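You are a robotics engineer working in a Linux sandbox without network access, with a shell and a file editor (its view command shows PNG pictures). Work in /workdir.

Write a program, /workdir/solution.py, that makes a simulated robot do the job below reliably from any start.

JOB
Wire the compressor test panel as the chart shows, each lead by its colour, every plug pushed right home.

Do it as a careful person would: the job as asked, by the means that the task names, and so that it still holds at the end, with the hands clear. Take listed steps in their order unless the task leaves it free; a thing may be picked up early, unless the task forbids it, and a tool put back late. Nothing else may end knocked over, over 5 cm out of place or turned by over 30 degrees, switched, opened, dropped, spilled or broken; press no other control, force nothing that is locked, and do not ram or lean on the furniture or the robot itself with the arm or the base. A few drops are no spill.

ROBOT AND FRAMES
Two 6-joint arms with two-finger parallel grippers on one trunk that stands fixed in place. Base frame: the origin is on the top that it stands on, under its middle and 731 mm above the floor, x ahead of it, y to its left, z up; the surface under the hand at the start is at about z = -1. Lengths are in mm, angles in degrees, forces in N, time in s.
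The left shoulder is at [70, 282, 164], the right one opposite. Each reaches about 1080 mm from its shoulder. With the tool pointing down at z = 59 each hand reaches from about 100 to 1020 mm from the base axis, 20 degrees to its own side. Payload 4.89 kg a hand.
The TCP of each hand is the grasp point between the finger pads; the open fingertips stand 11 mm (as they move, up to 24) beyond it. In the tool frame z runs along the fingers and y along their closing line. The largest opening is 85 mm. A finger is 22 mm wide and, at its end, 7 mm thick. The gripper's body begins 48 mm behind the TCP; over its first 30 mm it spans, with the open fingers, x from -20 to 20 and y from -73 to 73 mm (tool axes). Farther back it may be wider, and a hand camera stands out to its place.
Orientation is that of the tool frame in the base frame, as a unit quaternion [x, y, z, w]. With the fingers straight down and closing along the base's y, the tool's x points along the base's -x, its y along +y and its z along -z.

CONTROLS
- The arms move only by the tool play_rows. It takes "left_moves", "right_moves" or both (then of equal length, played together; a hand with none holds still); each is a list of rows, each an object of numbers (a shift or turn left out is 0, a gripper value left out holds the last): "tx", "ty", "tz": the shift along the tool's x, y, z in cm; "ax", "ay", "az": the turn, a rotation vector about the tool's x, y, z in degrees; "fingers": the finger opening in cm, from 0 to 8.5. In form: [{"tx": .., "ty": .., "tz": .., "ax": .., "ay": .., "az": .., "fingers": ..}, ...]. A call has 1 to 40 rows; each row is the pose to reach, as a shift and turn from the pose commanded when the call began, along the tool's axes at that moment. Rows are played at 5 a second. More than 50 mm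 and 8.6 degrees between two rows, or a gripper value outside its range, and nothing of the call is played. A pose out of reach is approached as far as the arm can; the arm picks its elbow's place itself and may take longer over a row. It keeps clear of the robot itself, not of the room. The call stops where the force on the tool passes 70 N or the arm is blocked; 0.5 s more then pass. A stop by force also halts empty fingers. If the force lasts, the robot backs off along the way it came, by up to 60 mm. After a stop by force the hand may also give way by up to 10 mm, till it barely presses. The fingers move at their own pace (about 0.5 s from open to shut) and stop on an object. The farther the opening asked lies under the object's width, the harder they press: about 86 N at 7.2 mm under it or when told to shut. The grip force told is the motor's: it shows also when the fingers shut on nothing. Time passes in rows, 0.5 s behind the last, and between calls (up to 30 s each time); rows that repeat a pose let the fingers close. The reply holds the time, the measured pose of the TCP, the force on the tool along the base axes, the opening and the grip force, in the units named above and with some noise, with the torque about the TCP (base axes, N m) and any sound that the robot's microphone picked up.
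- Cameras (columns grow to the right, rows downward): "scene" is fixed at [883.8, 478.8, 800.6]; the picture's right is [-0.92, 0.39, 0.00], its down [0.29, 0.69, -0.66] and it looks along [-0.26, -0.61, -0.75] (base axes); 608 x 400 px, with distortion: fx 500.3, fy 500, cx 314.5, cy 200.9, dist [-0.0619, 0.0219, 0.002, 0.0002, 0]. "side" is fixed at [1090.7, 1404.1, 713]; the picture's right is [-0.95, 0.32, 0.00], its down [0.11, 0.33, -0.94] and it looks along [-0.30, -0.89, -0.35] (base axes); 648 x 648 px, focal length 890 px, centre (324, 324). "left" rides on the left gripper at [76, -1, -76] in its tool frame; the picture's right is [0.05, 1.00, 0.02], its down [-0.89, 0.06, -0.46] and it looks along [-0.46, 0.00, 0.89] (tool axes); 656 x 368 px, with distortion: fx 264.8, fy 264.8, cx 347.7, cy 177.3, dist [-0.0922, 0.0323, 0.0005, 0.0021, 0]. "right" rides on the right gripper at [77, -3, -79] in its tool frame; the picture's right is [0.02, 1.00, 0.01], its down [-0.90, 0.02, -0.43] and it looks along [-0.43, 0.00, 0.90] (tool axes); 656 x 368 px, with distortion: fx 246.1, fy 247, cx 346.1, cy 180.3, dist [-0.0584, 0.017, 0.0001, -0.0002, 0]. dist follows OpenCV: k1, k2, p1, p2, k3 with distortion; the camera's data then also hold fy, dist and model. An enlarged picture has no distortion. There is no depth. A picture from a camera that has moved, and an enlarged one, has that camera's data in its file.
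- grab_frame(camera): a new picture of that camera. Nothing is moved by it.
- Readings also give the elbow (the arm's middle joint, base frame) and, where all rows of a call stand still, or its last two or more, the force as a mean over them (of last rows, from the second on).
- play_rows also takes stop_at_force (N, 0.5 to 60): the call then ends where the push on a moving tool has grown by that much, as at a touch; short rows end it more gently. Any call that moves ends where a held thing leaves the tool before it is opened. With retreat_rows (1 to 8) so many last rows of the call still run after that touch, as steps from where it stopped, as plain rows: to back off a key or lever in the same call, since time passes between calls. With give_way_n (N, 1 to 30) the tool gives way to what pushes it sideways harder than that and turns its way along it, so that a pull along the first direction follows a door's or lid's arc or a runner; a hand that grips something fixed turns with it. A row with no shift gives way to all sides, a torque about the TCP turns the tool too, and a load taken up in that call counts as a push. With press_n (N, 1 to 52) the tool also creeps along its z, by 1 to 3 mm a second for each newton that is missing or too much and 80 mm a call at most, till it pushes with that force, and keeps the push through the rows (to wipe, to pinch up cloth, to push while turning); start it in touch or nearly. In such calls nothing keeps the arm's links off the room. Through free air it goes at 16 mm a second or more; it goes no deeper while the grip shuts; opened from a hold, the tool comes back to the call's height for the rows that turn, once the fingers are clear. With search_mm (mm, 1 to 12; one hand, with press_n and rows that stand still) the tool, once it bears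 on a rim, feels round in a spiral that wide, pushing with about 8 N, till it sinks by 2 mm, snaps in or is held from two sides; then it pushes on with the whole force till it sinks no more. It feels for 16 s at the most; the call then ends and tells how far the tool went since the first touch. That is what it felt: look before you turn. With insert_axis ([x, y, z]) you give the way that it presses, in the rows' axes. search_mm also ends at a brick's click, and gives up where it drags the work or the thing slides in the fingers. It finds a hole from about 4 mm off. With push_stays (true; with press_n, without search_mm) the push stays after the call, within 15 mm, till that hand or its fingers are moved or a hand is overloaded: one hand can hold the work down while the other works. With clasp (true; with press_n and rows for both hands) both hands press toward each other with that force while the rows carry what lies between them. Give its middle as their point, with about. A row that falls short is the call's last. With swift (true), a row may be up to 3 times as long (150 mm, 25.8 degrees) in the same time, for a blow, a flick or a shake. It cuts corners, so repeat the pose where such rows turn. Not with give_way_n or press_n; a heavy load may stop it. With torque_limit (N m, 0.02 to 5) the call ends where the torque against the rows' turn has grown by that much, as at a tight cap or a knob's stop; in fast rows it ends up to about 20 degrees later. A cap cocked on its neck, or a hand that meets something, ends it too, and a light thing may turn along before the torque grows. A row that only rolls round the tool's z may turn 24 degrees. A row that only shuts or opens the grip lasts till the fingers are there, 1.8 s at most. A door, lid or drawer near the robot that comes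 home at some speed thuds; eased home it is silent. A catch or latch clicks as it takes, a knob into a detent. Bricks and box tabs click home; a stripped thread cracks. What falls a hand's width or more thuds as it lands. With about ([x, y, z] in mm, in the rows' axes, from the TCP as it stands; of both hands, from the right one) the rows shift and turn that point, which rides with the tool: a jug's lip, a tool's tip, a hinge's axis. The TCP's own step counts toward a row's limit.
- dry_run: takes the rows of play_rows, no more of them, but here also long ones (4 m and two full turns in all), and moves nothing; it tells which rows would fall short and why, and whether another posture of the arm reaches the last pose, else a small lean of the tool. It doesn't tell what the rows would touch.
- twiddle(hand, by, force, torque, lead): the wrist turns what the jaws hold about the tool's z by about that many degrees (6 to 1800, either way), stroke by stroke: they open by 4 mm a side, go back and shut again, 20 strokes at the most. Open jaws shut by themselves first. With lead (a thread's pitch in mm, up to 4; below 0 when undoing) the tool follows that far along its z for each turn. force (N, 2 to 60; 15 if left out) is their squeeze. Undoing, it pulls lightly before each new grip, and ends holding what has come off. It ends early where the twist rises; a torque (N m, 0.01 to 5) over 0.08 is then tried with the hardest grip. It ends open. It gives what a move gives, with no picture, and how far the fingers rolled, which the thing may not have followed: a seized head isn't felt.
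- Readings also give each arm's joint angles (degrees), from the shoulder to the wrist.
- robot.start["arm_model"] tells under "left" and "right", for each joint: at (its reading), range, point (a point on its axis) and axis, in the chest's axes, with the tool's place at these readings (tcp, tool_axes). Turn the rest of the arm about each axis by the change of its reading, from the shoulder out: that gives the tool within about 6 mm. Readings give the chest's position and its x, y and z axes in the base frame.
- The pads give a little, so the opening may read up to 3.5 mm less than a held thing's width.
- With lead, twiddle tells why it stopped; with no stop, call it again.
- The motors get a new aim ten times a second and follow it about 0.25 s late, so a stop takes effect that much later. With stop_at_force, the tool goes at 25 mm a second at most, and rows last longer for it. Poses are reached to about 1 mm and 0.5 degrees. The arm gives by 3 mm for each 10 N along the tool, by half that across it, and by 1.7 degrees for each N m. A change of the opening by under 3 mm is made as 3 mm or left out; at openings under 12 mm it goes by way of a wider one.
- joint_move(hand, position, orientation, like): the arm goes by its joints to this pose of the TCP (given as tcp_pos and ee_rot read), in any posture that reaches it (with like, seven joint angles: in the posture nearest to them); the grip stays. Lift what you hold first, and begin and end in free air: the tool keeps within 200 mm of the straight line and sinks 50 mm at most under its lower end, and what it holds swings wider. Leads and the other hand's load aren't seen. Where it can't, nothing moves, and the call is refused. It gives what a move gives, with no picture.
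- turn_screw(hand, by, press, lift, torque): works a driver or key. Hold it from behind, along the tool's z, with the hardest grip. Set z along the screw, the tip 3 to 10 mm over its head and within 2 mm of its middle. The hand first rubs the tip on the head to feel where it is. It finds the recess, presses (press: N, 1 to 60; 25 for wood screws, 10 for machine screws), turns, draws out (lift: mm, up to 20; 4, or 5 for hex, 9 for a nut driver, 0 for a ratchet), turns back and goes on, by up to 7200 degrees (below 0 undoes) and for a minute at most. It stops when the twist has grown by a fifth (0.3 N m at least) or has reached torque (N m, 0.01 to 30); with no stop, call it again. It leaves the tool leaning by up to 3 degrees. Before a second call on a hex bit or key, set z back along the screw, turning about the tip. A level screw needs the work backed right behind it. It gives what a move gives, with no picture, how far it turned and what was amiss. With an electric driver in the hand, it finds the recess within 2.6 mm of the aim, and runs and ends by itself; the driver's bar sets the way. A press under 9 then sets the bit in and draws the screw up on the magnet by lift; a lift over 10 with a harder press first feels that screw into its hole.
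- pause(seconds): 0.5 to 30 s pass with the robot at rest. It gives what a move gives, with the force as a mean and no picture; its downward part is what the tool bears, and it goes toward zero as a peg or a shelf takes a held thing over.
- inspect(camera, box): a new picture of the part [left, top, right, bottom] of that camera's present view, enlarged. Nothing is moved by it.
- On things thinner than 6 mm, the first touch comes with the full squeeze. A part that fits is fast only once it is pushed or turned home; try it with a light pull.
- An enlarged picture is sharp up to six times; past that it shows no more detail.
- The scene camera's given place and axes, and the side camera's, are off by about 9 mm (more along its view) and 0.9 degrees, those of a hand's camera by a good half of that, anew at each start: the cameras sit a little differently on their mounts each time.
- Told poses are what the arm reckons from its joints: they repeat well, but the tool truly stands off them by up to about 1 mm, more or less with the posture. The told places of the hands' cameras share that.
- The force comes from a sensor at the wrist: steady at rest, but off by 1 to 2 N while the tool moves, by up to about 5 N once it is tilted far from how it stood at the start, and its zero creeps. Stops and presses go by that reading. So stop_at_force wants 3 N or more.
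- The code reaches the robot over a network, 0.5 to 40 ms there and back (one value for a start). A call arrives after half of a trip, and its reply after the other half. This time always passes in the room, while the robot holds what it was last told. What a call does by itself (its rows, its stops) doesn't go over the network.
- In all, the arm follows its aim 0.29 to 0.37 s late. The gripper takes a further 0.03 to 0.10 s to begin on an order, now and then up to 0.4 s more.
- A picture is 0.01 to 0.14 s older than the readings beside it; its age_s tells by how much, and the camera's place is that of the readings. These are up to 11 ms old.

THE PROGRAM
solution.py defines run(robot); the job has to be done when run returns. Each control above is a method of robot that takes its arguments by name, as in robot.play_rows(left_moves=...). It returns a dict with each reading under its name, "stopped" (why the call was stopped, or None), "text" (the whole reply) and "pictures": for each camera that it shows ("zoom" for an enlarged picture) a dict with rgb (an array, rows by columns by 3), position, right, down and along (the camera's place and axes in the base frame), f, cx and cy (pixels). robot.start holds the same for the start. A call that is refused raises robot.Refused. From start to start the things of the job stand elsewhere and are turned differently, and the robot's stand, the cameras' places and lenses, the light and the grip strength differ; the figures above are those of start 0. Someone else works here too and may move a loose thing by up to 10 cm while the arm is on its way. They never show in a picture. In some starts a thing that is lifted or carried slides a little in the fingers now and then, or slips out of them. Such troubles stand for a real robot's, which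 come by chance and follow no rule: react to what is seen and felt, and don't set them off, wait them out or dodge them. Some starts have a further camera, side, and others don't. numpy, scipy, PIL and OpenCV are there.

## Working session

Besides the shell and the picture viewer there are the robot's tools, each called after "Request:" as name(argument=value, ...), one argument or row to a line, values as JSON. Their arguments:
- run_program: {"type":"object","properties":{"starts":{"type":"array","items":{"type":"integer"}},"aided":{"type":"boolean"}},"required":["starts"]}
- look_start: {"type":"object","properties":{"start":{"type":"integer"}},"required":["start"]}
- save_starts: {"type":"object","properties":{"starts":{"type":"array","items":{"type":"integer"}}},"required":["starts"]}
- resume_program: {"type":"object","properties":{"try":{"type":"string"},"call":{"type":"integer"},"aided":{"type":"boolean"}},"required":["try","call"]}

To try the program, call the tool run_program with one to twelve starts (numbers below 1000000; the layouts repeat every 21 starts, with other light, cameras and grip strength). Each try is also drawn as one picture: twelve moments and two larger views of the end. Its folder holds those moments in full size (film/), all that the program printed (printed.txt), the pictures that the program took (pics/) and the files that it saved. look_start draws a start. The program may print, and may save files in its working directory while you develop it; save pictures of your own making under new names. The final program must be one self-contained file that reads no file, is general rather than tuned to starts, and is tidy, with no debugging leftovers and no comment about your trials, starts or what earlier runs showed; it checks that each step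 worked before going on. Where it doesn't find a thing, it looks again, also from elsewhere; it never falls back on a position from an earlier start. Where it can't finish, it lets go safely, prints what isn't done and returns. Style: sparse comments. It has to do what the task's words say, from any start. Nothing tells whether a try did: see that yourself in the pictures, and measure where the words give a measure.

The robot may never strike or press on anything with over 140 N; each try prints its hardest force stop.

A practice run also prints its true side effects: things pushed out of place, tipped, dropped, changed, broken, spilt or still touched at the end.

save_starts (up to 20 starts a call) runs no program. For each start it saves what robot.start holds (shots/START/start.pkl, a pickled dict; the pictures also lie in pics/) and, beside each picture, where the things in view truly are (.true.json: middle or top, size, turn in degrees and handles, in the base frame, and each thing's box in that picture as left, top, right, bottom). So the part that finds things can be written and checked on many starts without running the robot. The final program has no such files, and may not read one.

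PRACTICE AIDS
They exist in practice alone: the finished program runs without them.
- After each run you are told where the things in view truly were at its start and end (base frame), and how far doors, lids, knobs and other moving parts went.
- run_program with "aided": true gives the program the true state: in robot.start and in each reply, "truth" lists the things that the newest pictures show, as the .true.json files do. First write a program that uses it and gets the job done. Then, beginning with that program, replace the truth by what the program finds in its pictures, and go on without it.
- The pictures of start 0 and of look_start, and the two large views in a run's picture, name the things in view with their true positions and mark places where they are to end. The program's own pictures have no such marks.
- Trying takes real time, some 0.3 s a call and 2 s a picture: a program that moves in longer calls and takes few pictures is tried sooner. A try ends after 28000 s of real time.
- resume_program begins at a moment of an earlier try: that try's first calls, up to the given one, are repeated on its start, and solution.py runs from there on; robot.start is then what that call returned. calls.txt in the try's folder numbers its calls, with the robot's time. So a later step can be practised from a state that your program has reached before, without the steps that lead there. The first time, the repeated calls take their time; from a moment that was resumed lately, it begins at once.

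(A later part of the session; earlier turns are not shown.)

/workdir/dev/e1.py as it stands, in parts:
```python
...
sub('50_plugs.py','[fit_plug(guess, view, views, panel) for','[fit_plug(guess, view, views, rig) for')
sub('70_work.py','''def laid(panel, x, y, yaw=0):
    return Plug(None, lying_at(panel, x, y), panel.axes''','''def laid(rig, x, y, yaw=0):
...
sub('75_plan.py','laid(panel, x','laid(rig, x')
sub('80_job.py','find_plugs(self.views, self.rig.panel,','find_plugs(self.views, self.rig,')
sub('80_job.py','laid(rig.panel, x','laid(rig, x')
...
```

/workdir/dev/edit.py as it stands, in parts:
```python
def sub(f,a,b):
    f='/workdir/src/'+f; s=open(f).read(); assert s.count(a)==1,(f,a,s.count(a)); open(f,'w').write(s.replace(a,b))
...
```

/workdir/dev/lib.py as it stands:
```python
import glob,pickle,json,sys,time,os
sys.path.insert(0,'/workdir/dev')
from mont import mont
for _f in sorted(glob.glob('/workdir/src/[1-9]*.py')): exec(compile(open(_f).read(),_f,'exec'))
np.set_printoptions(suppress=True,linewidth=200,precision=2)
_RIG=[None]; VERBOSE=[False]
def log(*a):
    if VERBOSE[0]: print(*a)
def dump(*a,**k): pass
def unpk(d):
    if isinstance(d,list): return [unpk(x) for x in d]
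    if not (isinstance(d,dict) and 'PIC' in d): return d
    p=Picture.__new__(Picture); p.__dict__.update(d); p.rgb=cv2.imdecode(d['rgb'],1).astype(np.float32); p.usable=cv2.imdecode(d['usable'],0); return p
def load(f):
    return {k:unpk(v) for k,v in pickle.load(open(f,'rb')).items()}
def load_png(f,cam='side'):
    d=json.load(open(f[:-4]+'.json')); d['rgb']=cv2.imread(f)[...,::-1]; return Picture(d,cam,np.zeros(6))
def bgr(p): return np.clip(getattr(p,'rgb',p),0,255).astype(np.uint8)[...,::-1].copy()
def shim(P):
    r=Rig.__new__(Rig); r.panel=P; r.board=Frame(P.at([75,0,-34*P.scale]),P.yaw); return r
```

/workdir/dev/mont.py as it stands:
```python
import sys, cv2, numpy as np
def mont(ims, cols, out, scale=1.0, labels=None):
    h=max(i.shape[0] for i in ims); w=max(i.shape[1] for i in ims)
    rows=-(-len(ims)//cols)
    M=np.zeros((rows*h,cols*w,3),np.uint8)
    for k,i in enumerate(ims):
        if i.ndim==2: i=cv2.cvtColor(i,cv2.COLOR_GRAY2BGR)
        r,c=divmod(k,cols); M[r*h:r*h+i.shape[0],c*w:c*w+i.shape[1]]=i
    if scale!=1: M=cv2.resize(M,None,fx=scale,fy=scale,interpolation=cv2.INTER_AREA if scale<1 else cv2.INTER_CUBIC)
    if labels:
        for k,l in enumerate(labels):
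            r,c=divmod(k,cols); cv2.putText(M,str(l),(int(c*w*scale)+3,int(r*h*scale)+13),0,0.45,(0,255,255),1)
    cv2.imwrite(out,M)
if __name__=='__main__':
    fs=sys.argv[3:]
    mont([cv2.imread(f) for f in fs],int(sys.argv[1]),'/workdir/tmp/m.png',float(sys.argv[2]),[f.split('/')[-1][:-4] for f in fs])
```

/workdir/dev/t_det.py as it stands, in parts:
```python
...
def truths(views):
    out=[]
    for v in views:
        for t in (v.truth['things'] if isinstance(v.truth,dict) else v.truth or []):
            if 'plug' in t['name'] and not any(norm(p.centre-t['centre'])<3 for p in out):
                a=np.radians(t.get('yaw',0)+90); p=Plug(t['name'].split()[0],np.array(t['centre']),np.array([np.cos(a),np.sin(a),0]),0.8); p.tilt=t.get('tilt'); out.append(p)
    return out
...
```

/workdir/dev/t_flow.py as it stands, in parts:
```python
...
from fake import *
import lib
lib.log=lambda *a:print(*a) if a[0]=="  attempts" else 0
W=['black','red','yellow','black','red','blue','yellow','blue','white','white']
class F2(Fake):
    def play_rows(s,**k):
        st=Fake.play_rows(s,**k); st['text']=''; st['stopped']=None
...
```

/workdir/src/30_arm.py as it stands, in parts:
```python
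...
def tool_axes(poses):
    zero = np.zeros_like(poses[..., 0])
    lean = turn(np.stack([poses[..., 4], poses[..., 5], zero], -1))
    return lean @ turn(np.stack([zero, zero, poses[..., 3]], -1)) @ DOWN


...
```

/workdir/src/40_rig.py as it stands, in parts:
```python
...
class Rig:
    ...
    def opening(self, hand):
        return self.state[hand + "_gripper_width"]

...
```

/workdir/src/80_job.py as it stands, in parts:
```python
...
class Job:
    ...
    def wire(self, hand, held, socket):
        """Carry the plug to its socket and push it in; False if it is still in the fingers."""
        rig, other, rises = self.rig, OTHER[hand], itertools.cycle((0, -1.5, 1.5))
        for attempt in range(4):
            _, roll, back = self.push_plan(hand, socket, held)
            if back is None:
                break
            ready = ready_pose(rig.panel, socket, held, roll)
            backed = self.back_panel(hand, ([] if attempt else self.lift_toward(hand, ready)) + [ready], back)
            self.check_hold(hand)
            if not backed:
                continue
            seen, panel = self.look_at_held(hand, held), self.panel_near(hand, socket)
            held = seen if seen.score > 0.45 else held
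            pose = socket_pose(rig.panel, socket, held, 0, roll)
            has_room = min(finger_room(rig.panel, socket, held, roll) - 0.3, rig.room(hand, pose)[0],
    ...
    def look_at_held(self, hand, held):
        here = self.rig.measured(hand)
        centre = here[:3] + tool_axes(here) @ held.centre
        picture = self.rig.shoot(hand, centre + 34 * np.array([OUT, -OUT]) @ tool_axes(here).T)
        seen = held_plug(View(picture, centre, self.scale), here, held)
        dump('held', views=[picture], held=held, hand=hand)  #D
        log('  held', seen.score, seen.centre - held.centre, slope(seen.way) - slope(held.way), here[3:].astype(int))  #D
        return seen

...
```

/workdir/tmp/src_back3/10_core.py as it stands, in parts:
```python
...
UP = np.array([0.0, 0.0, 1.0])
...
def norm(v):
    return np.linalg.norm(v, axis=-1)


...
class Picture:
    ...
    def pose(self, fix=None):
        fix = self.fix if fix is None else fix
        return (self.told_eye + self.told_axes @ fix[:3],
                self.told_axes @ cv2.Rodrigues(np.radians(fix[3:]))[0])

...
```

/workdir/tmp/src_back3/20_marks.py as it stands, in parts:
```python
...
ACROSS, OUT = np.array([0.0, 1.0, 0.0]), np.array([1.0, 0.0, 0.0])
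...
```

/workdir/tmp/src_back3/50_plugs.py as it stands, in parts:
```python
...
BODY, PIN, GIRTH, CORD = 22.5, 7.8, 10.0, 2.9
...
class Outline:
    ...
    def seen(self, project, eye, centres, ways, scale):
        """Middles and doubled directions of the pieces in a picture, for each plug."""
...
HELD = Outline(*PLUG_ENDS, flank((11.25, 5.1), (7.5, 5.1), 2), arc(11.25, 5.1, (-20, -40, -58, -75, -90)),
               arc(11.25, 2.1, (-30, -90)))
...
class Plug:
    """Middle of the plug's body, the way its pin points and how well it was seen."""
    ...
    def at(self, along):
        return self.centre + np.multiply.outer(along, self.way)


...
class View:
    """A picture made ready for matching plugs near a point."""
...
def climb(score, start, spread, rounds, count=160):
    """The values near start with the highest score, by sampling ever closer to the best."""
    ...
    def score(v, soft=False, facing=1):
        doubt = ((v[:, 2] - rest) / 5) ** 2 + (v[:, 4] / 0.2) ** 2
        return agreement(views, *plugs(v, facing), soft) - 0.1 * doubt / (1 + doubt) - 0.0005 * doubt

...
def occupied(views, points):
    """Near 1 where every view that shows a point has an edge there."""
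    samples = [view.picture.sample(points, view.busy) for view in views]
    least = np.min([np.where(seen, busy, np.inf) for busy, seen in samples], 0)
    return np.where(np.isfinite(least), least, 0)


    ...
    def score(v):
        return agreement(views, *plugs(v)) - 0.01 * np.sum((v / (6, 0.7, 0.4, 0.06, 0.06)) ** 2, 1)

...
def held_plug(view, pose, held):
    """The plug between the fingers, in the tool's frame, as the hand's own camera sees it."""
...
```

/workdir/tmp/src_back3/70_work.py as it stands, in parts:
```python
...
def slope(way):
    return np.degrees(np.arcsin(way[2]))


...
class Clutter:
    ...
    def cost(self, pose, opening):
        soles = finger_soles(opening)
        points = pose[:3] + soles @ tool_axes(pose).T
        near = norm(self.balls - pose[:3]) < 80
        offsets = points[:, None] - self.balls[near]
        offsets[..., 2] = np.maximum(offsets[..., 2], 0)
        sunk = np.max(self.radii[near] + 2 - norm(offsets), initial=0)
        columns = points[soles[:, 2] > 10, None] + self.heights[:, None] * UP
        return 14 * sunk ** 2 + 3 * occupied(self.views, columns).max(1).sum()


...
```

View /workdir/tmp/m.png

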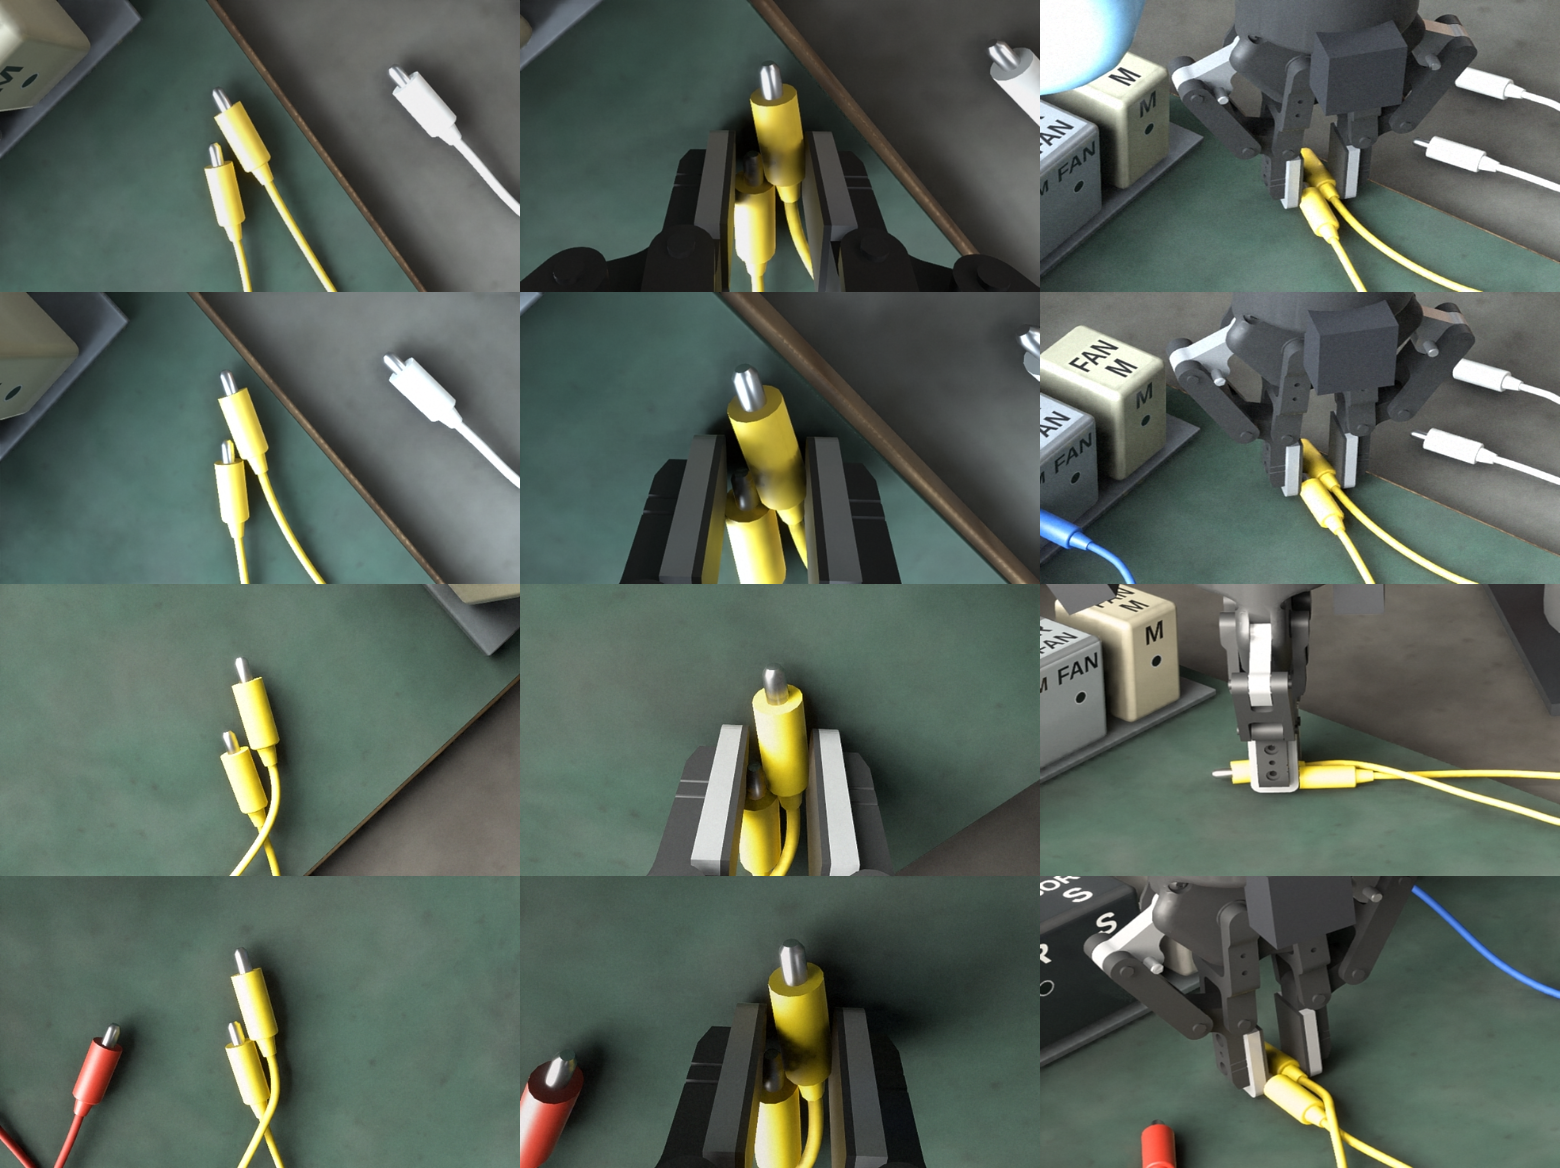

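```bash
cd /workdir/dev && python - <<'E'
from edit import *
sub('70_work.py',"""        columns = points[soles[:, 2] > 10, None] + self.heights[:, None] * UP
        return 14 * sunk ** 2 + 3 * occupied(self.views, columns).max(1).sum()
""","""        caught = np.all(np.abs((self.balls[near] - pose[:3]) @ tool_axes(pose)) < (12, opening / 2, 30), 1).any()
        columns = points[soles[:, 2] > 10, None] + self.heights[:, None] * UP
        return 14 * sunk ** 2 + 300 * caught + 3 * occupied(self.views, columns).max(1).sum()
""")
E
cat ../src/50_plugs.py; cat t_held.py
```

```text
# ---------------------------------------------------------------- the plugs

BODY, PIN, GIRTH, CORD = 22.5, 7.8, 10.0, 2.9
OPPONENT = np.array([[0.33, 0.34, 0.33], [1.1, -1.1, 0], [0.35, 0.35, -0.7]], np.float32)
HUES = {"red": (0.93, 0.37, 0.36), "yellow": (0.0, 1.0, 0.22), "blue": (-0.45, -0.9, 0.21)}


class Outline:
    """Mirrored strokes, as points along the plug's axis, across it and away from the eye."""

    def __init__(self, *strokes):
        strokes = [np.multiply(stroke, (1, side, 1)) for stroke in strokes for side in (-1, 1)]
        self.ends = np.concatenate([np.repeat(stroke, 2, 0)[1:-1] for stroke in strokes])
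        self.parts = np.repeat(range(len(strokes)), [len(stroke) - 1 for stroke in strokes])

    def seen(self, project, eye, centres, ways, scale):
        """Middles and doubled directions of the pieces in a picture, for each plug."""
        sight = eye - centres
        across = unit(np.cross(ways, sight))
        behind = np.cross(ways, across) * np.sign(np.sum(ways * sight, -1, keepdims=True))
        ends = project(centres[:, None] + self.ends * scale @ np.stack([ways, across, behind], 1))
        x, y = unit(ends[:, 1::2] - ends[:, ::2]).transpose(2, 0, 1)
        return (ends[:, 1::2] + ends[:, ::2]) / 2, np.stack([x * x - y * y, 2 * x * y], -1)


def arc(along, radius, angles):
    return [(along, radius * np.cos(a), radius * np.sin(a)) for a in np.radians(angles)]


def flank(start, end, pieces):
    return np.linspace((*start, 0), (*end, 0), pieces + 1)


PLUG_ENDS = (arc(18.95, 1.25, (90, 35)) + [(17.1, 2.1, 0)], flank((17.1, 2.1), (12.5, 2.1), 2),
             arc(11.25, 5.1, (62, 45, 22)), arc(-10.9, 4.8, (-20, -36, -48)), flank((-12, 3.2), (-17.8, 2.25), 3))
LYING = Outline(*PLUG_ENDS, flank((10.8, 5.1), (-10.4, 5.1), 8), flank((-18.5, CORD / 2), (-26, CORD / 2), 3))
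HELD = Outline(*PLUG_ENDS, flank((11.25, 5.1), (7.5, 5.1), 2), arc(11.25, 5.1, (-20, -40, -58, -75, -90)),
               arc(11.25, 2.1, (-30, -90)))
CABLE = Outline(flank((4, CORD / 2), (-4, CORD / 2), 4))


class Plug:
    """Middle of the plug's body, the way its pin points and how well it was seen."""

    def __init__(self, colour, centre, way, score=0.0):
        self.colour, self.centre, self.way, self.score = colour, centre, way, score

    def at(self, along):
        return self.centre + np.multiply.outer(along, self.way)


def sharp_edges(rgb, sigma):
    """Direction of sharp edges as a doubled angle, about 1 long; soft shadows count for little."""
    fine = blur(cv2.transform(np.log(rgb + 30), OPPONENT), sigma)
    band = fine - 0.9 * blur(fine, 2.5 * sigma)
    gx, gy = (cv2.Sobel(band, -1, dx, 1 - dx, scale=sigma / 8) for dx in (1, 0))
    xx, yy, xy = (cv2.transform(a * b, np.ones((1, 3))) for a, b in ((gx, gx), (gy, gy), (gx, gy)))
    energy = xx + yy
    level = 0.6 * energy + 0.8 * blur(energy, 2.2 * sigma) + 5 * np.median(energy[::4, ::4]) + 2e-5
    return np.dstack([(yy - xx) / level, -2 * xy / level])


class View:
    """A picture made ready for matching plugs near a point."""

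    def __init__(self, picture, point, scale):
        self.picture, self.scale, self.eye = picture, scale, picture.pose()[0]
        self.density = picture.focal[0] / norm(self.eye - point)
        self.sharp = sharp_edges(picture.rgb, max(0.8, 0.25 * self.density))
        self.soft = 1.5 * blur(self.sharp, 0.8 * self.density)
        self.busy = np.clip(4 * norm(self.soft) - 0.8, 0, 1)

    def pieces(self, centres, ways, soft=False, outline=LYING):
        pixels, directions = outline.seen(self.picture.project, self.eye, centres, ways, self.scale)
        found = cv2.remap(self.soft if soft else self.sharp, pixels.astype(np.float32), None, cv2.INTER_LINEAR)
        return np.einsum("nki,nki->nk", found, directions)

    def likeness(self, plug, outline=LYING):
        """High only where all parts of the outline show."""
        pieces = self.pieces(plug.centre[None], plug.way[None], False, outline)[0]
        found = np.bincount(outline.parts, pieces) / np.bincount(outline.parts)
        return np.sqrt(np.clip(found, 0, 0.8))[outline.parts].mean() ** 2 / 0.8

    def shows(self, point):
        return self.picture.sample(point[None, None])[1].all()

    def search(self, middle, half, step=1.2, least=0.25):
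        """Likely plugs that lie level within half of the middle."""
        size, rim = 2 * int((half + 36) / step) + 1, int(36 / step)
        rgb, seen = self.picture.sample(grid(middle, OUT * step / 2, ACROSS * step / 2, 2 * size, 2 * size),
                                        blur(self.picture.rgb, 0.2 * step * self.density))
        if seen.mean() < 0.1:
            return []
        edges = cv2.resize(blur(sharp_edges(rgb, 0.8) * seen[..., None], 0.8), (size, size),
                           interpolation=cv2.INTER_AREA)

        def flatten(points):
            rays = points - self.eye
            return ((self.eye - middle) + rays * (middle[2] - self.eye[2]) / rays[..., 2:])[..., :2] / step + rim

        ways = turn(np.outer(np.arange(0, 360, 7.5), UP)) @ OUT
        scores = []
        for pixels, directions in zip(*LYING.seen(flatten, self.eye, middle + 0 * ways, ways, self.scale)):
            template = np.zeros((2 * rim + 1, 2 * rim + 1, 2), np.float32)
            np.add.at(template, tuple(np.clip(np.rint(pixels), 0, 2 * rim).astype(int).T[::-1]), directions)
            scores.append(cv2.matchTemplate(edges, template, cv2.TM_CCORR) / len(pixels))
        best = np.max(scores, 0)
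        peaks = np.argwhere((best > least) & (best == cv2.dilate(best, np.ones((9, 9)))))
        return [Plug(None, middle + (np.array([u, v, 0]) - (size // 2 - rim) * (1 - UP)) * step,
                     ways[np.argmax([s[v, u] for s in scores])], best[v, u]) for v, u in peaks]

    def tint(self, plug):
        """Strip by strip across the body: its hues, its brightness, and how it differs from the ground."""
        across = unit(np.cross(plug.way, self.eye - plug.centre)) * self.scale
        body, ground = (np.log(self.picture.sample(points)[0] + 30) @ OPPONENT.T for points in
                        (grid(plug.centre, 0.9 * across, plug.way * self.scale, 11, 19),
                         grid(plug.centre, 3 * across, 3 * plug.way, 17, 21)))
        body, ground = np.median(body, 0), np.median(ground, (0, 1))
        return np.c_[body[:, 1:] @ np.array(list(HUES.values())).T[:2], body[:, 0] - 0.5 * ground[0] - 2.8,
                     norm((body - ground) * [0.12, 1, 1])]


def name_colour(tint):
    """The colour of a plug with this tint, and the share of its width that has it."""
    hues, brightness, contrast = tint[:, :3], tint[:, 3], tint[:, 4]
    # Bright plugs keep their hue only at the rims; dark ones take on the hue of their neighbours.
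    strength = np.sort(hues + 0.2 * np.minimum(brightness, 0)[:, None], 0)[-2:].mean(0)
    colour = list(HUES)[strength.argmax()]
    bright = np.clip(0.5 + 6 * brightness, 0, 1)
    if strength.max() > HUES[colour][2]:
        return colour, np.clip(hues[:, strength.argmax()] / HUES[colour][2] * 2.3 - 1, bright, 1).mean()
    if np.median(brightness) > 0:
        return "white", bright.mean()
    return "black", np.clip(contrast / 0.07 - 0.3, 0, 1).mean()


def judge(plug, views):
    """The plug with its colour and score, from the views that show it."""
    likeness = np.array([view.likeness(plug) for view in views])
    colour, filled = name_colour(np.average([view.tint(plug) for view in views], 0, likeness ** 4 + 1e-9))
    score = (0.75 * likeness.max() + 0.25 * likeness.mean()) * min(0.3 + 0.8 * filled, 1)
    return Plug(colour, plug.centre, plug.way, score)


def agreement(views, centres, ways, soft=False, outline=LYING):
    return sum(np.maximum(view.pieces(centres, ways, soft, outline).mean(1), 0) ** 2 for view in views)


def climb(score, start, spread, rounds, count=160):
    """The values near start with the highest score, by sampling ever closer to the best."""
    random, best = np.random.default_rng(0), np.array(start, float)
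    shape = np.diag(spread)
    for _ in range(rounds):
        trials = np.r_[[best], best + random.normal(size=(count, len(shape))) @ shape]
        scores = score(trials)
        order = np.argsort(-scores)
        shape = np.r_[0.35 * shape[-24:], (trials[order[:12]] - trials[order[:4]].mean(0)) / 3.5]
        best = trials[order[0]]
    return best, scores.max()


def lowered(rig, point):
    """Middle of a plug that lies on the ground under the point."""
    return np.r_[point[:2], rig.ground(point) + GIRTH / 2 * rig.panel.scale]


def lying_at(rig, x, y):
    return lowered(rig, rig.panel.at([x, y, 0]))


def fit_plug(guess, source, views, rig):
    """The plug that source shows at guess, placed by all views; it most likely lies flat."""
    views = [view for view in views if view is source or view.shows(guess.centre)]
    ray = (source.eye - guess.centre) / (source.eye - guess.centre)[2]
    across = np.cross(UP, guess.way)
    rest = (lowered(rig, guess.centre) - guess.centre)[2]

    def plugs(v, facing):
        return (guess.centre + v[:, :3] @ [guess.way, across, ray],
                facing * unit(guess.way + v[:, 3:] @ [across, ray]))

    def score(v, soft=False, facing=1):
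        doubt = ((v[:, 2] - rest) / 5) ** 2 + (v[:, 4] / 0.2) ** 2
        return agreement(views, *plugs(v, facing), soft) - 0.1 * doubt / (1 + doubt) - 0.0005 * doubt

    trials = np.array([(0, 0, rest + rise, 0, tilt) for rise in np.arange(-12, 44, 1.5)
                       for tilt in np.arange(-0.6, 0.61, 0.15)])
    rough, _ = climb(lambda v: score(v, True), trials[score(trials, True).argmax()], (1.2, 0.8, 1.5, 0.06, 0.1), 3)
    fits = [(*climb(lambda v: score(v, False, facing), rough, (0.6, 0.3, 0.7, 0.025, 0.06), 4), facing)
            for facing in (1, -1)]
    values, _, facing = max(fits, key=lambda fit: fit[1])
    centres, ways = plugs(values[None], facing)
    return judge(Plug(None, centres[0], ways[0]), views)


def overlap(a, b):
    along = np.linspace(-13, 13, 7)
    return norm(a.at(along)[:, None] - b.at(1.5 * along)).min() < 8


def find_plugs(views, rig, known):
    """Loose plugs in front of the panel, best seen first, leaving out the known ones."""
    guesses = [(guess, view) for view in views for x in (50, 190) for y in range(-380, 461, 140)
               for guess in view.search(lying_at(rig, x, y), 80)]
    for guess, view in guesses:
        guess.score *= 0.6 + name_colour(view.tint(guess))[1]
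    plugs = []
    for guess, view in sorted(guesses, key=lambda pair: -pair[0].score):
        ray = unit(guess.centre - view.eye)
        hidden = panel_distance(guess.centre - np.outer(np.arange(0, 150, 8), ray), rig.panel).min() == 0
        if not hidden and len(plugs) < 30 and all(norm(np.cross(plug.centre - view.eye, ray)) > 4 + 14 * plug.score
                                                  for plug in plugs + known):
            plugs.append(fit_plug(guess, view, views, rig))
    kept = []
    for plug in sorted(plugs, key=lambda plug: -plug.score):
        if plug.score > 0.36 and not any(overlap(plug, other) for other in kept + known):
            kept.append(plug)
    return kept


def close_plug(views, rig, plug):
    """The plug as close views show it, or None."""
    found = []
    for view, middle in zip(views, (lowered(rig, plug.centre), plug.centre)):
        guesses = sorted(view.search(middle, 25, 1.0), key=lambda guess: -guess.score)
        found += [fit_plug(guess, view, views, rig) for guess in [plug] + guesses[:3]]
    log('  close', [(p.colour, round(float(p.score), 2), int(norm(p.centre - plug.centre))) for p in found if p.score > 0.4])  #D
    return max((p for p in found if p.colour == plug.colour and p.score > 0.45), default=None,
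               key=lambda p: p.score - norm((p.centre - plug.centre)[:2]) / 50)


def trace_cable(views, plug, scale):
    """Short pieces of the cable behind a plug, each described like a plug."""
    pieces, end, way = [], plug.at(-18 * scale), plug.way
    bends = np.array(list(itertools.product(np.arange(-0.6, 0.61, 0.05), np.arange(-0.3, 0.31, 0.1))))
    for _ in range(6):
        ways = unit(way + bends @ [np.cross(UP, way), UP])
        way = ways[np.argmax(agreement(views, end - 4.5 * ways, ways, False, CABLE) - bends ** 2 @ [0.6, 2])]
        pieces.append(Plug(plug.colour, end - 4.5 * way, unit(way * [1, 1, 0])))
        end = end - 9 * way
    return pieces


def occupied(views, points):
    """Near 1 where every view that shows a point has an edge there."""
    samples = [view.picture.sample(points, view.busy) for view in views]
    least = np.min([np.where(seen, busy, np.inf) for busy, seen in samples], 0)
    return np.where(np.isfinite(least), least, 0)


def seated_plug(views, panel, socket):
    """What the views show of a plug in this socket, and the gap between its body and the face."""
    def plugs(v):
        ways = unit(np.c_[-np.ones(len(v)), v[:, 3:]])
        noses = v[:, :3] + ACROSS * SOCKET_Y[socket] * panel.scale
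        return panel.at(noses - ways * BODY * panel.scale / 2), ways @ panel.axes.T

    def score(v):
        return agreement(views, *plugs(v)) - 0.01 * np.sum((v / (6, 0.7, 0.4, 0.06, 0.06)) ** 2, 1)

    trials = np.array([(gap, y, 0, 0, 0) for gap in np.arange(-1, 10, 0.4) for y in (-0.7, 0, 0.7)])
    views = [view for view in views if view.shows(plugs(trials)[0][0])] or views
    values, _ = climb(score, trials[score(trials).argmax()], (0.7, 0.4, 0.3, 0.03, 0.03), 4)
    centres, ways = plugs(values[None])
    return judge(Plug(None, centres[0], ways[0]), views), values[0]


def held_plug(view, pose, held):
    """The plug between the fingers, in the tool's frame, as the hand's own camera sees it."""
    axes = tool_axes(pose)
    sight = unit((view.eye - pose[:3]) @ axes - held.centre)
    normal = np.cross(held.way, ACROSS)

    def plugs(v):
        return (held.centre + v[:, :3] @ [np.cross(ACROSS, sight), ACROSS, sight],
                unit(held.way + v[:, 3:] @ [ACROSS, normal]))

    def score(v, soft=False):
        centres, ways = plugs(v)
        doubt = np.sum((v / (8, 1.5, 4, 0.06, 0.5)) ** 2, 1)
        return agreement([view], pose[:3] + centres @ axes.T, ways @ axes.T, soft, HELD) - 0.02 * doubt

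    trials = np.array([(x, y, 0, 0, tilt) for x in np.arange(-12, 12.1, 0.75) for y in (-0.7, 0, 0.7)
                       for tilt in np.arange(-0.6, 0.61, 0.1)])
    values, _ = climb(score, trials[score(trials, True).argmax()], (0.6, 0.4, 1.5, 0.02, 0.06), 7)
    centres, ways = plugs(values[None])
    likeness = view.likeness(Plug(None, pose[:3] + axes @ centres[0], axes @ ways[0]), HELD)
    unsure_depth = values[2] * 9 / (9 + values[2] ** 2 + values[0] ** 2)
    centre = centres[0] - unsure_depth * sight
    return Plug(held.colour, centre * [1, 0, 1], unit(ways[0] * [1, 0, 1]), likeness)
from lib import *
from t_det import truths
def draw(im,view,p,col=(0,255,0)):
    px,_=view.outline.seen(view.picture.project,view.eye,p.centre[None],p.way[None],view.scale)
    for q in px[0]: cv2.circle(im,tuple(int(round(x)) for x in q),1,col,-1)
if __name__=='__main__':
  ims=[];lab=[]
  for f in [f for a in sys.argv[1:] for f in sorted(glob.glob(f'/workdir/runs/{a}*held.pkl'))]:
    d=load(f); s=d['panel'][4]; pose=d['measured'][d['hand']]; h=Plug(d['held']['colour'],d['held']['centre'],d['held']['way']); A=tool_axes(pose)
    v=View(d['views'][0],pose[:3]+A@h.centre,s,HELD); p=held_plug(v,pose,h)
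    T=truths(d['views']); q=min(T,key=lambda q:norm(q.centre-pose[:3]-A@h.centre))
    print(f[-16:-4],h.colour[:3],'%.2f'%p.score,'tip',(p.at(19*s)-h.at(19*s))[::2].round(1),'c',(p.centre-h.centre)[::2].round(1),'tilt %.0f'%(slope(p.way)-slope(h.way)),'| true',(((q.centre-pose[:3])@A-h.at(0.5))[::2]).round(1),round(q.tilt-90-slope(A@h.way)))
    im=bgr(d['views'][0]); draw(im,v,Plug(None,pose[:3]+A@p.centre,A@p.way)); ims.append(im[:,204:404]); lab.append(f[-16:-4])
  mont(ims,10,'/workdir/tmp/m.png',0.95,lab)
```

```bash
cd /workdir/dev && cat t_det.py | head -30; cat > t_held.py <<'E'
from lib import *
from t_det import truths
def draw(im,view,p,col=(0,255,0)):
    px,_=HELD.seen(view.picture.project,view.eye,p.centre[None],p.way[None],view.scale)
    for q in px[0]: cv2.circle(im,tuple(int(round(x)) for x in q),1,col,-1)
if __name__=='__main__':
  ims=[];lab=[];E=[]
  for f in [f for a in sys.argv[2:] for f in sorted(glob.glob(f'/workdir/runs/{a}*/*held.pkl'))]:
    d=load(f); s=d['panel'][4]; pose=d['measured'][d['hand']]; h=Plug(d['held']['colour'],d['held']['centre'],d['held']['way']); A=tool_axes(pose)
    v=View(d['views'][0],pose[:3]+A@h.centre,s); p=held_plug(v,pose,h)
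    T=truths(d['views'])
    if not T: continue
    q=min(T,key=lambda q:norm(q.centre-pose[:3]-A@h.centre)); e=((q.centre-pose[:3])@A-p.at(0.5))[::2]; E.append((*e,q.tilt-90-slope(A@p.way),p.score))
    if p.score>float(sys.argv[1]): continue
    print(f[-24:-4],h.colour[:3],'%.2f'%p.score,'tip',(p.at(19*s)-h.at(19*s))[::2].round(1),'c',(p.centre-h.centre)[::2].round(1),'tilt %.0f'%(slope(p.way)-slope(h.way)),'| true',(((q.centre-pose[:3])@A-h.at(0.5))[::2]).round(1),round(q.tilt-90-slope(A@h.way)))
    im=bgr(d['views'][0]); draw(im,v,Plug(None,pose[:3]+A@p.centre,A@p.way)); ims.append(im[:,204:424]); lab.append(f[-16:-4])
  print(len(E)); print(np.percentile(E,[0,5,25,50,75,95,100],axis=0))
  mont(ims[:21],7,'/workdir/tmp/m.png',1,lab)
E
python t_held.py 0.6 035 027 025
```

```text
from lib import *
from multiprocessing import Pool
cv2.setNumThreads(1)
def truths(views):
    out=[]
    for v in views:
        for t in (v.truth['things'] if isinstance(v.truth,dict) else v.truth or []):
            if 'plug' in t['name'] and not any(norm(p.centre-t['centre'])<3 for p in out):
                a=np.radians(t.get('yaw',0)+90); p=Plug(t['name'].split()[0],np.array(t['centre']),np.array([np.cos(a),np.sin(a),0]),0.8); p.tilt=t.get('tilt'); out.append(p)
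    return out
def one(f):
    d=load(f); P=Frame.of(d['panel']); t=time.time()
    vs=[View(v,P.at([80,0,-34])+ACROSS*(v.told_eye[1]-P.origin[1]),P.scale) for v in d['views']]
    T=truths(d['views']); K=[q for q in T if P.local(q.centre)[0]<25 and abs(P.local(q.centre)[2])<5]; T=[q for q in T if q not in K]
    ps=find_plugs(vs,shim(P),K); out=[f.split('/')[-2][4:]+f.split('/')[-1][:4],'%.1fs'%(time.time()-t)]; good=[]; fp=[]
    for p in ps:
        q=min(T+K,key=lambda q:norm(q.centre-p.centre)); e=p.at(0.7)-q.centre
        if norm(e)<5 and q.colour==p.colour and abs(unit(p.way[:2])@q.way[:2])>0.97: good.append((round(float(p.score),2),p.colour))
        else: fp.append('%s%.2f@%d,%d,%d(e%d)'%(p.colour[:3],p.score,*P.local(p.centre),norm(e)))
    return ' '.join(map(str,out+sorted(good)[:2]+['FP']+fp[:3]+['MISS']+[(q.colour,P.local(q.centre).round()) for q in T if min([99]+[norm(q.centre-p.centre) for p in ps])>5]))
if __name__=='__main__':
    fs=[f for a in sys.argv[2:] for f in sorted(glob.glob(f'/workdir/runs/{a}*survey.pkl'))][::int(sys.argv[1])]
    for r in Pool(2).imap(one,fs): print(r)
35_start49/d035_held whi 0.55 tip [-1.7  2.7] c [-1.5  0.3] tilt 7 | true [-0.3  0.8] 1
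35_start49/d036_held whi 0.44 tip [-0.1 -0.2] c [-0.1 -0.1] tilt -0 | true [1.9 0.2] 7
35_start49/d037_held whi 0.43 tip [-0.2 -0. ] c [-0.1 -0.1] tilt 0 | true [1.8 0.1] 7
35_start49/d038_held whi 0.43 tip [-0.1 -0.2] c [-0.1 -0.1] tilt -0 | true [1.9 0.2] 7
35_start54/d024_held bla 0.28 tip [ -4.2 -13.1] c [-6.  -2.4] tilt -29 | true [-1.   1.8] 2
35_start54/d025_held bla 0.29 tip [ -4.2 -15. ] c [-5.9 -3. ] tilt -32 | true [-1.   1.8] 2
35_start54/d026_held bla 0.29 tip [ -4.2 -13. ] c [-6.  -2.2] tilt -29 | true [-1.   1.8] 2
35_start54/d027_held bla 0.26 tip [ -4.2 -14.8] c [-5.9 -3. ] tilt -32 | true [-1.   1.8] 2
35_start58/d036_held yel 0.53 tip [ 2.1 -3.6] c [2.8 1.8] tilt -14 | true [1.4 2.5] 2
35_start58/d040_held whi 0.49 tip [ 2.2 -5.5] c [3.5 2. ] tilt -20 | true [1.  0.9] 0
35_start58/d041_held whi 0.48 tip [-0.9  2.6] c [-1.9 -1. ] tilt 10 | true [-2.2 -0.3] -20
35_start58/d044_held whi 0.47 tip [ 1.1 -2. ] c [ 1.1 -2.1] tilt 0 | true [1. 2.] 1
35_start69/d014_held bla 0.58 tip [-0.  -0.7] c [0.  0.4] tilt -3 | true [ 0.7 -0.3] 3
35_start69/d017_held bla 0.57 tip [ 0.1 -0.3] c [0.1 0.3] tilt -1 | true [ 0.4 -0.3] 1
35_start69/d032_held whi 0.56 tip [-0.  -0.3] c [ 0.  -1.2] tilt 2 | true [-0.1  0.6] -1
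35_start81/d026_held yel 0.13 tip [5.2 4.7] c [5.2 4.5] tilt 1 | true [22.1  9.9] -34
35_start81/d027_held yel 0.12 tip [3.5 5.9] c [3.7 3.3] tilt 7 | true [22.   9.9] -34
35_start81/d028_held yel 0.13 tip [5.1 4.7] c [5.1 3.9] tilt 2 | true [22.   9.9] -34
35_start81/d029_held yel 0.13 tip [4.4 5.4] c [4.5 3.2] tilt 5 | true [22.   9.9] -34
27_start45/d035_held bla 0.56 tip [-1.2 -0.3] c [-1.2 -0.9] tilt 2 | true [ 0.2 -2.4] -2
27_start49/d039_held yel 0.59 tip [-0.1  0.1] c [-0.1 -0.2] tilt 1 | true [-0.   0.6] 1
27_start52/d035_held whi 0.47 tip [-0.1 -2. ] c [-0.  -0.6] tilt -4 | true [ 0.6 -1.2] 2
27_start52/d036_held whi 0.48 tip [-0. -2.] c [ 0.  -0.6] tilt -4 | true [ 1.3 -0.6] 2
27_start53/d036_held whi 0.56 tip [ 0.3 -0.5] c [ 0.3 -1.2] tilt 2 | true [0.4 0.9] -1
27_start56/d008_held whi 0.46 tip [ 0.1 -0.8] c [ 0.1 -0.4] tilt -1 | true [ 0.1 -0.9] 2
27_start56/d011_held whi 0.46 tip [0.5 1.3] c [0.5 0.4] tilt 2 | true [0.1 0.4] -2
27_start56/d053_held bla 0.01 tip [0. 0.] c [0. 0.] tilt 0 | true [3.7 0.6] -1
25_start44/d009_held whi 0.51 tip [0.4 0.1] c [0.4 0.3] tilt -1 | true [-0.3  0. ] 1
25_start44/d012_held whi 0.56 tip [-0.1  0.2] c [-0.1 -0.2] tilt 1 | true [0.  0.3] 0
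25_start48/d053_held whi 0.10 tip [-1.8  0.3] c [-1.1 -0.7] tilt 3 | true [7.  2.3] 1
25_start51/d038_held whi 0.60 tip [-0.2  0.5] c [-0.2 -0.1] tilt 1 | true [-0.2 -0.3] 0
213
[[ -2.52  -4.32 -33.47   0.01]
 [ -0.7   -1.18  -5.39   0.43]
 [ -0.14  -0.27  -0.71   0.66]
 [  0.28   0.69  -0.19   0.72]
 [  0.77   1.92   0.61   0.78]
 [  2.55   3.42   2.57   0.85]
 [ 18.3    6.64   7.03   0.89]]
```

View /workdir/tmp/m.png

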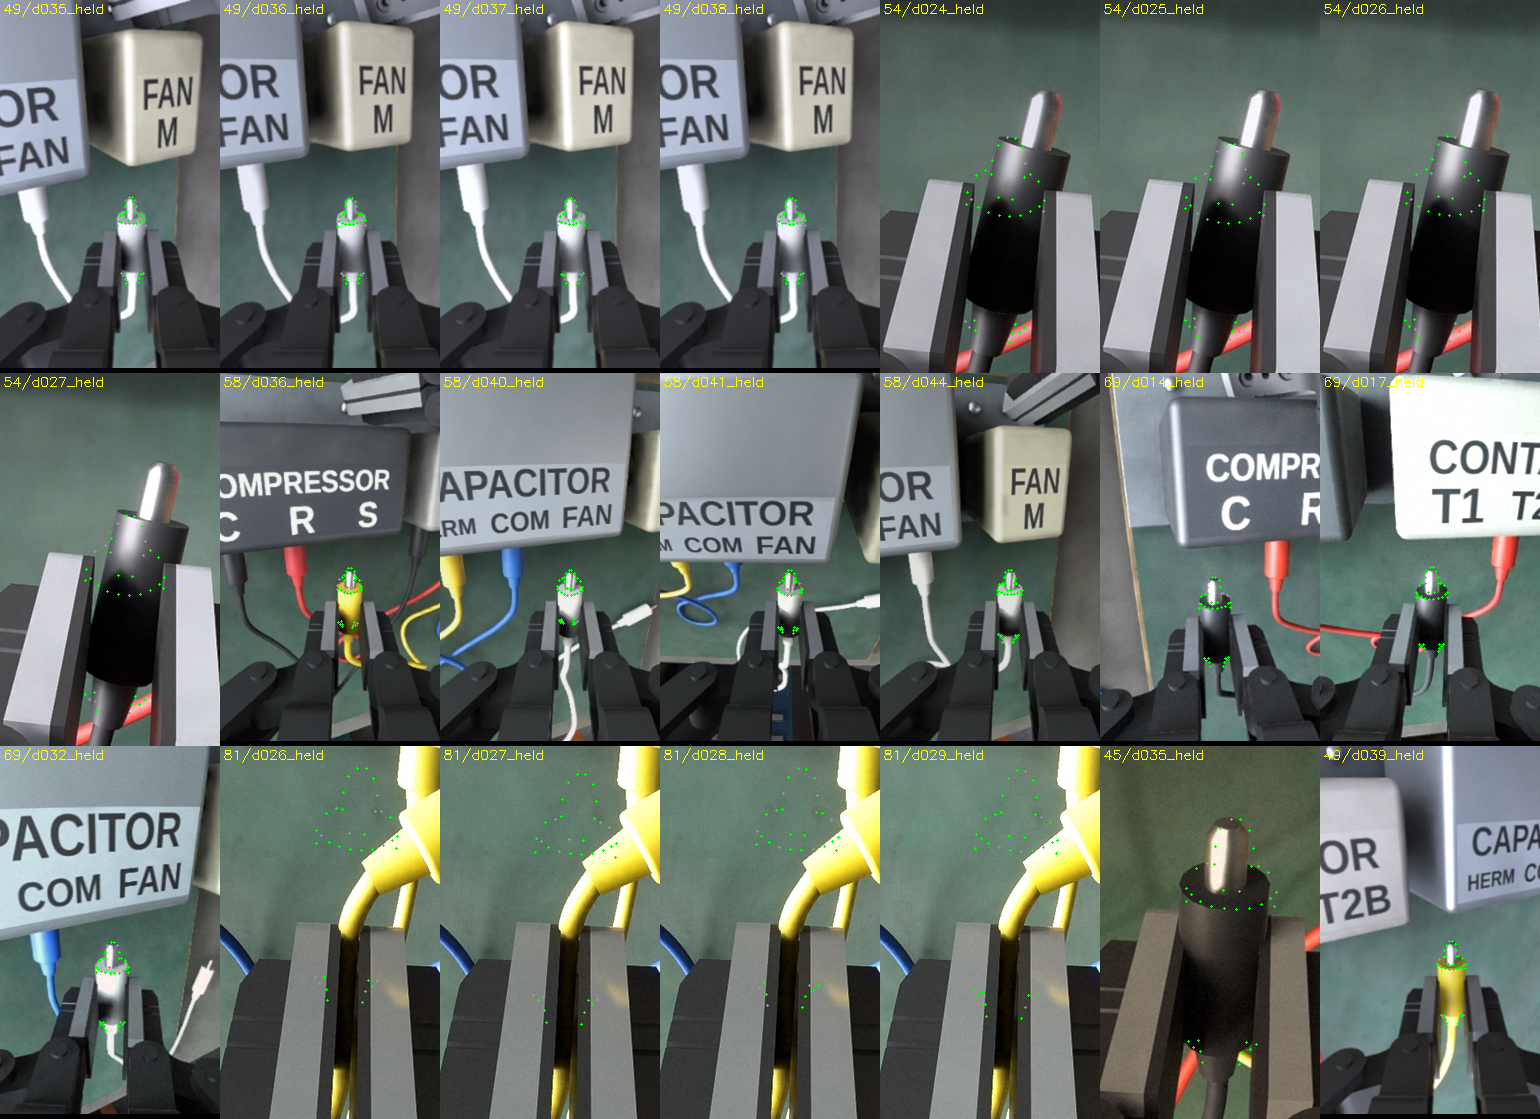

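```bash
cd /workdir/dev && python - <<'E'
s=open('t_held.py').read()
s=s.replace("p.score))\n","p.score,v.density))\n",1).replace("print(len(E)); print(np.percentile(E,[0,5,25,50,75,95,100],axis=0))","E=np.array(E)\n  for m in (E[:,4]<4,E[:,4]>=4): print(m.sum()); print(np.percentile(E[m],[0,5,25,50,75,95,100],axis=0).T)")
open('t_held.py','w').write(s)
E
python t_held.py 0.02 035 027 025 024 023 022 021
```

```text
27_start56/d053_held bla 0.01 tip [0. 0.] c [0. 0.] tilt 0 | true [3.7 0.6] -1
93
[[ -2.52  -0.71   0.04   0.46   0.92   1.61   2.03]
 [ -1.04  -0.73  -0.09   0.64   1.51   2.58   4.01]
 [-18.52  -1.92  -0.69  -0.12   1.37   5.13   7.03]
 [  0.43   0.48   0.59   0.65   0.71   0.76   0.79]
 [  1.82   1.85   2.08   2.27   2.3    2.54   2.72]]
188
[[ -1.07  -0.63  -0.13   0.3    0.82   3.5   18.3 ]
 [ -4.32  -1.21  -0.21   0.76   1.92   3.49   6.64]
 [-33.47  -1.63  -0.63  -0.2    0.37   1.44   3.91]
 [  0.01   0.35   0.69   0.74   0.79   0.85   0.89]
 [  6.12   6.17   6.22   6.36   6.47   6.53   6.57]]
```

```bash
cd /workdir/dev && python - <<'E'
from edit import *
sub('80_job.py',"centre + 34 * np.array([OUT, -OUT]) @ tool_axes(here).T)","centre + np.array([(34, 15, 0), (-34, -15, 0)]) @ tool_axes(here).T)")
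sub('50_plugs.py',"""for y in (-0.7, 0, 0.7)
                       for tilt in np.arange(-0.6, 0.61, 0.1)])
    values, _ = climb(score, trials[score(trials, True).argmax()], (0.6, 0.4, 1.5, 0.02, 0.06), 7)
""","""for y in np.arange(-1.8, 1.9, 0.6)
                       for tilt in np.arange(-0.6, 0.61, 0.1)])
    rough = score(trials, True)
    starts = {rough.argmax(), np.argmax(rough - trials[:, 4] ** 2 - (trials[:, 0] / 15) ** 2)}
    values, _ = max((climb(score, trials[k], (0.6, 0.4, 1.5, 0.02, 0.06), 7) for k in starts), key=lambda fit: fit[1])
""")
sub('80_job.py',"""            if back is None:
                break
            ready = ready_pose""","""            if back is None or rig.opening(hand) < 0.8 * GIRTH * self.scale:
                break
            ready = ready_pose""")
E
sed -i 's/return Plug(held.colour, centre \* \[1, 0, 1\]/log("  held y", values)  #D\n    &/' ../src/50_plugs.py
python - <<'E'
s=open('t_held.py').read()
s=s.replace("if __name__","import lib\nLAST=[0]\ndef lg(*a): LAST[0]=a[1]\nlib.log=lg\nif __name__").replace("p.score,v.density))","p.score,v.density,LAST[0][1],LAST[0][3]))").replace("if p.score>float(sys.argv[1])","if v.density<4 or p.score>float(sys.argv[1])").replace("pose[:3]+A@p.centre,A@p.way)); ims","pose[:3]+A@(p.centre+ACROSS*LAST[0][1]),A@p.way)); ims")
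open('t_held.py','w').write(s)
E
python t_held.py 0.6 035 027 025 024 023 022 021
```

```text
35_start54/d024_held bla 0.28 tip [ -4.2 -13.1] c [-6.  -2.4] tilt -29 | true [-1.   1.8] 2
35_start54/d025_held bla 0.29 tip [ -4.2 -15. ] c [-5.9 -3. ] tilt -32 | true [-1.   1.8] 2
35_start54/d026_held bla 0.29 tip [ -4.2 -13. ] c [-6.  -2.2] tilt -29 | true [-1.   1.8] 2
35_start54/d027_held bla 0.26 tip [ -4.2 -14.8] c [-5.9 -3. ] tilt -32 | true [-1.   1.8] 2
35_start81/d026_held yel 0.13 tip [5.2 4.7] c [5.2 4.5] tilt 1 | true [22.1  9.9] -34
35_start81/d027_held yel 0.12 tip [3.5 5.9] c [3.7 3.3] tilt 7 | true [22.   9.9] -34
35_start81/d028_held yel 0.13 tip [5.1 4.7] c [5.1 3.9] tilt 2 | true [22.   9.9] -34
35_start81/d029_held yel 0.13 tip [4.4 5.4] c [4.5 3.2] tilt 5 | true [22.   9.9] -34
27_start45/d035_held bla 0.56 tip [-1.2 -0.3] c [-1.2 -0.9] tilt 2 | true [ 0.2 -2.4] -2
27_start52/d035_held whi 0.47 tip [-0.1 -2. ] c [-0.  -0.6] tilt -4 | true [ 0.6 -1.2] 2
27_start52/d036_held whi 0.48 tip [-0. -2.] c [ 0.  -0.6] tilt -4 | true [ 1.3 -0.6] 2
27_start53/d036_held whi 0.56 tip [ 0.3 -0.5] c [ 0.3 -1.2] tilt 2 | true [0.4 0.9] -1
27_start56/d008_held whi 0.46 tip [ 0.1 -0.8] c [ 0.1 -0.4] tilt -1 | true [ 0.1 -0.9] 2
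27_start56/d011_held whi 0.45 tip [0.5 1.3] c [0.5 0.4] tilt 2 | true [0.1 0.4] -2
27_start56/d053_held bla 0.01 tip [0. 0.] c [0. 0.] tilt 0 | true [3.7 0.6] -1
25_start44/d009_held whi 0.51 tip [0.4 0.1] c [0.4 0.3] tilt -1 | true [-0.3  0. ] 1
25_start44/d012_held whi 0.58 tip [ 0.2 -0.3] c [0.2 0.2] tilt -1 | true [0.  0.3] 0
25_start48/d053_held whi 0.10 tip [-1.8  0.3] c [-1.1 -0.7] tilt 3 | true [7.  2.3] 1
021_start0/d017_held bla 0.58 tip [-1.  -2.6] c [-0.9 -1.1] tilt -4 | true [-0. -1.] 4
93
[[ -1.26  -0.56   0.16   0.49   0.88   1.59   2.03]
 [ -0.84  -0.76  -0.     0.64   1.5    2.5    3.68]
 [-10.68  -1.58  -0.69  -0.08   0.83   3.86   7.01]
 [  0.43   0.48   0.59   0.65   0.71   0.77   0.79]
 [  1.82   1.85   2.08   2.27   2.3    2.54   2.72]
 [ -0.72  -0.63  -0.43  -0.19   0.06   0.37   0.63]
 [ -0.03  -0.01   0.     0.01   0.01   0.02   0.03]]
188
[[ -1.07  -0.63  -0.13   0.28   0.83   3.5   18.3 ]
 [ -4.32  -1.22  -0.2    0.76   1.91   3.48   6.64]
 [-33.47  -1.63  -0.67  -0.21   0.38   1.4    3.91]
 [  0.01   0.35   0.69   0.74   0.79   0.85   0.89]
 [  6.12   6.17   6.22   6.36   6.47   6.53   6.57]
 [ -0.95  -0.51  -0.23   0.     0.15   0.5    0.83]
 [ -0.02  -0.01  -0.     0.     0.01   0.02   0.05]]
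```

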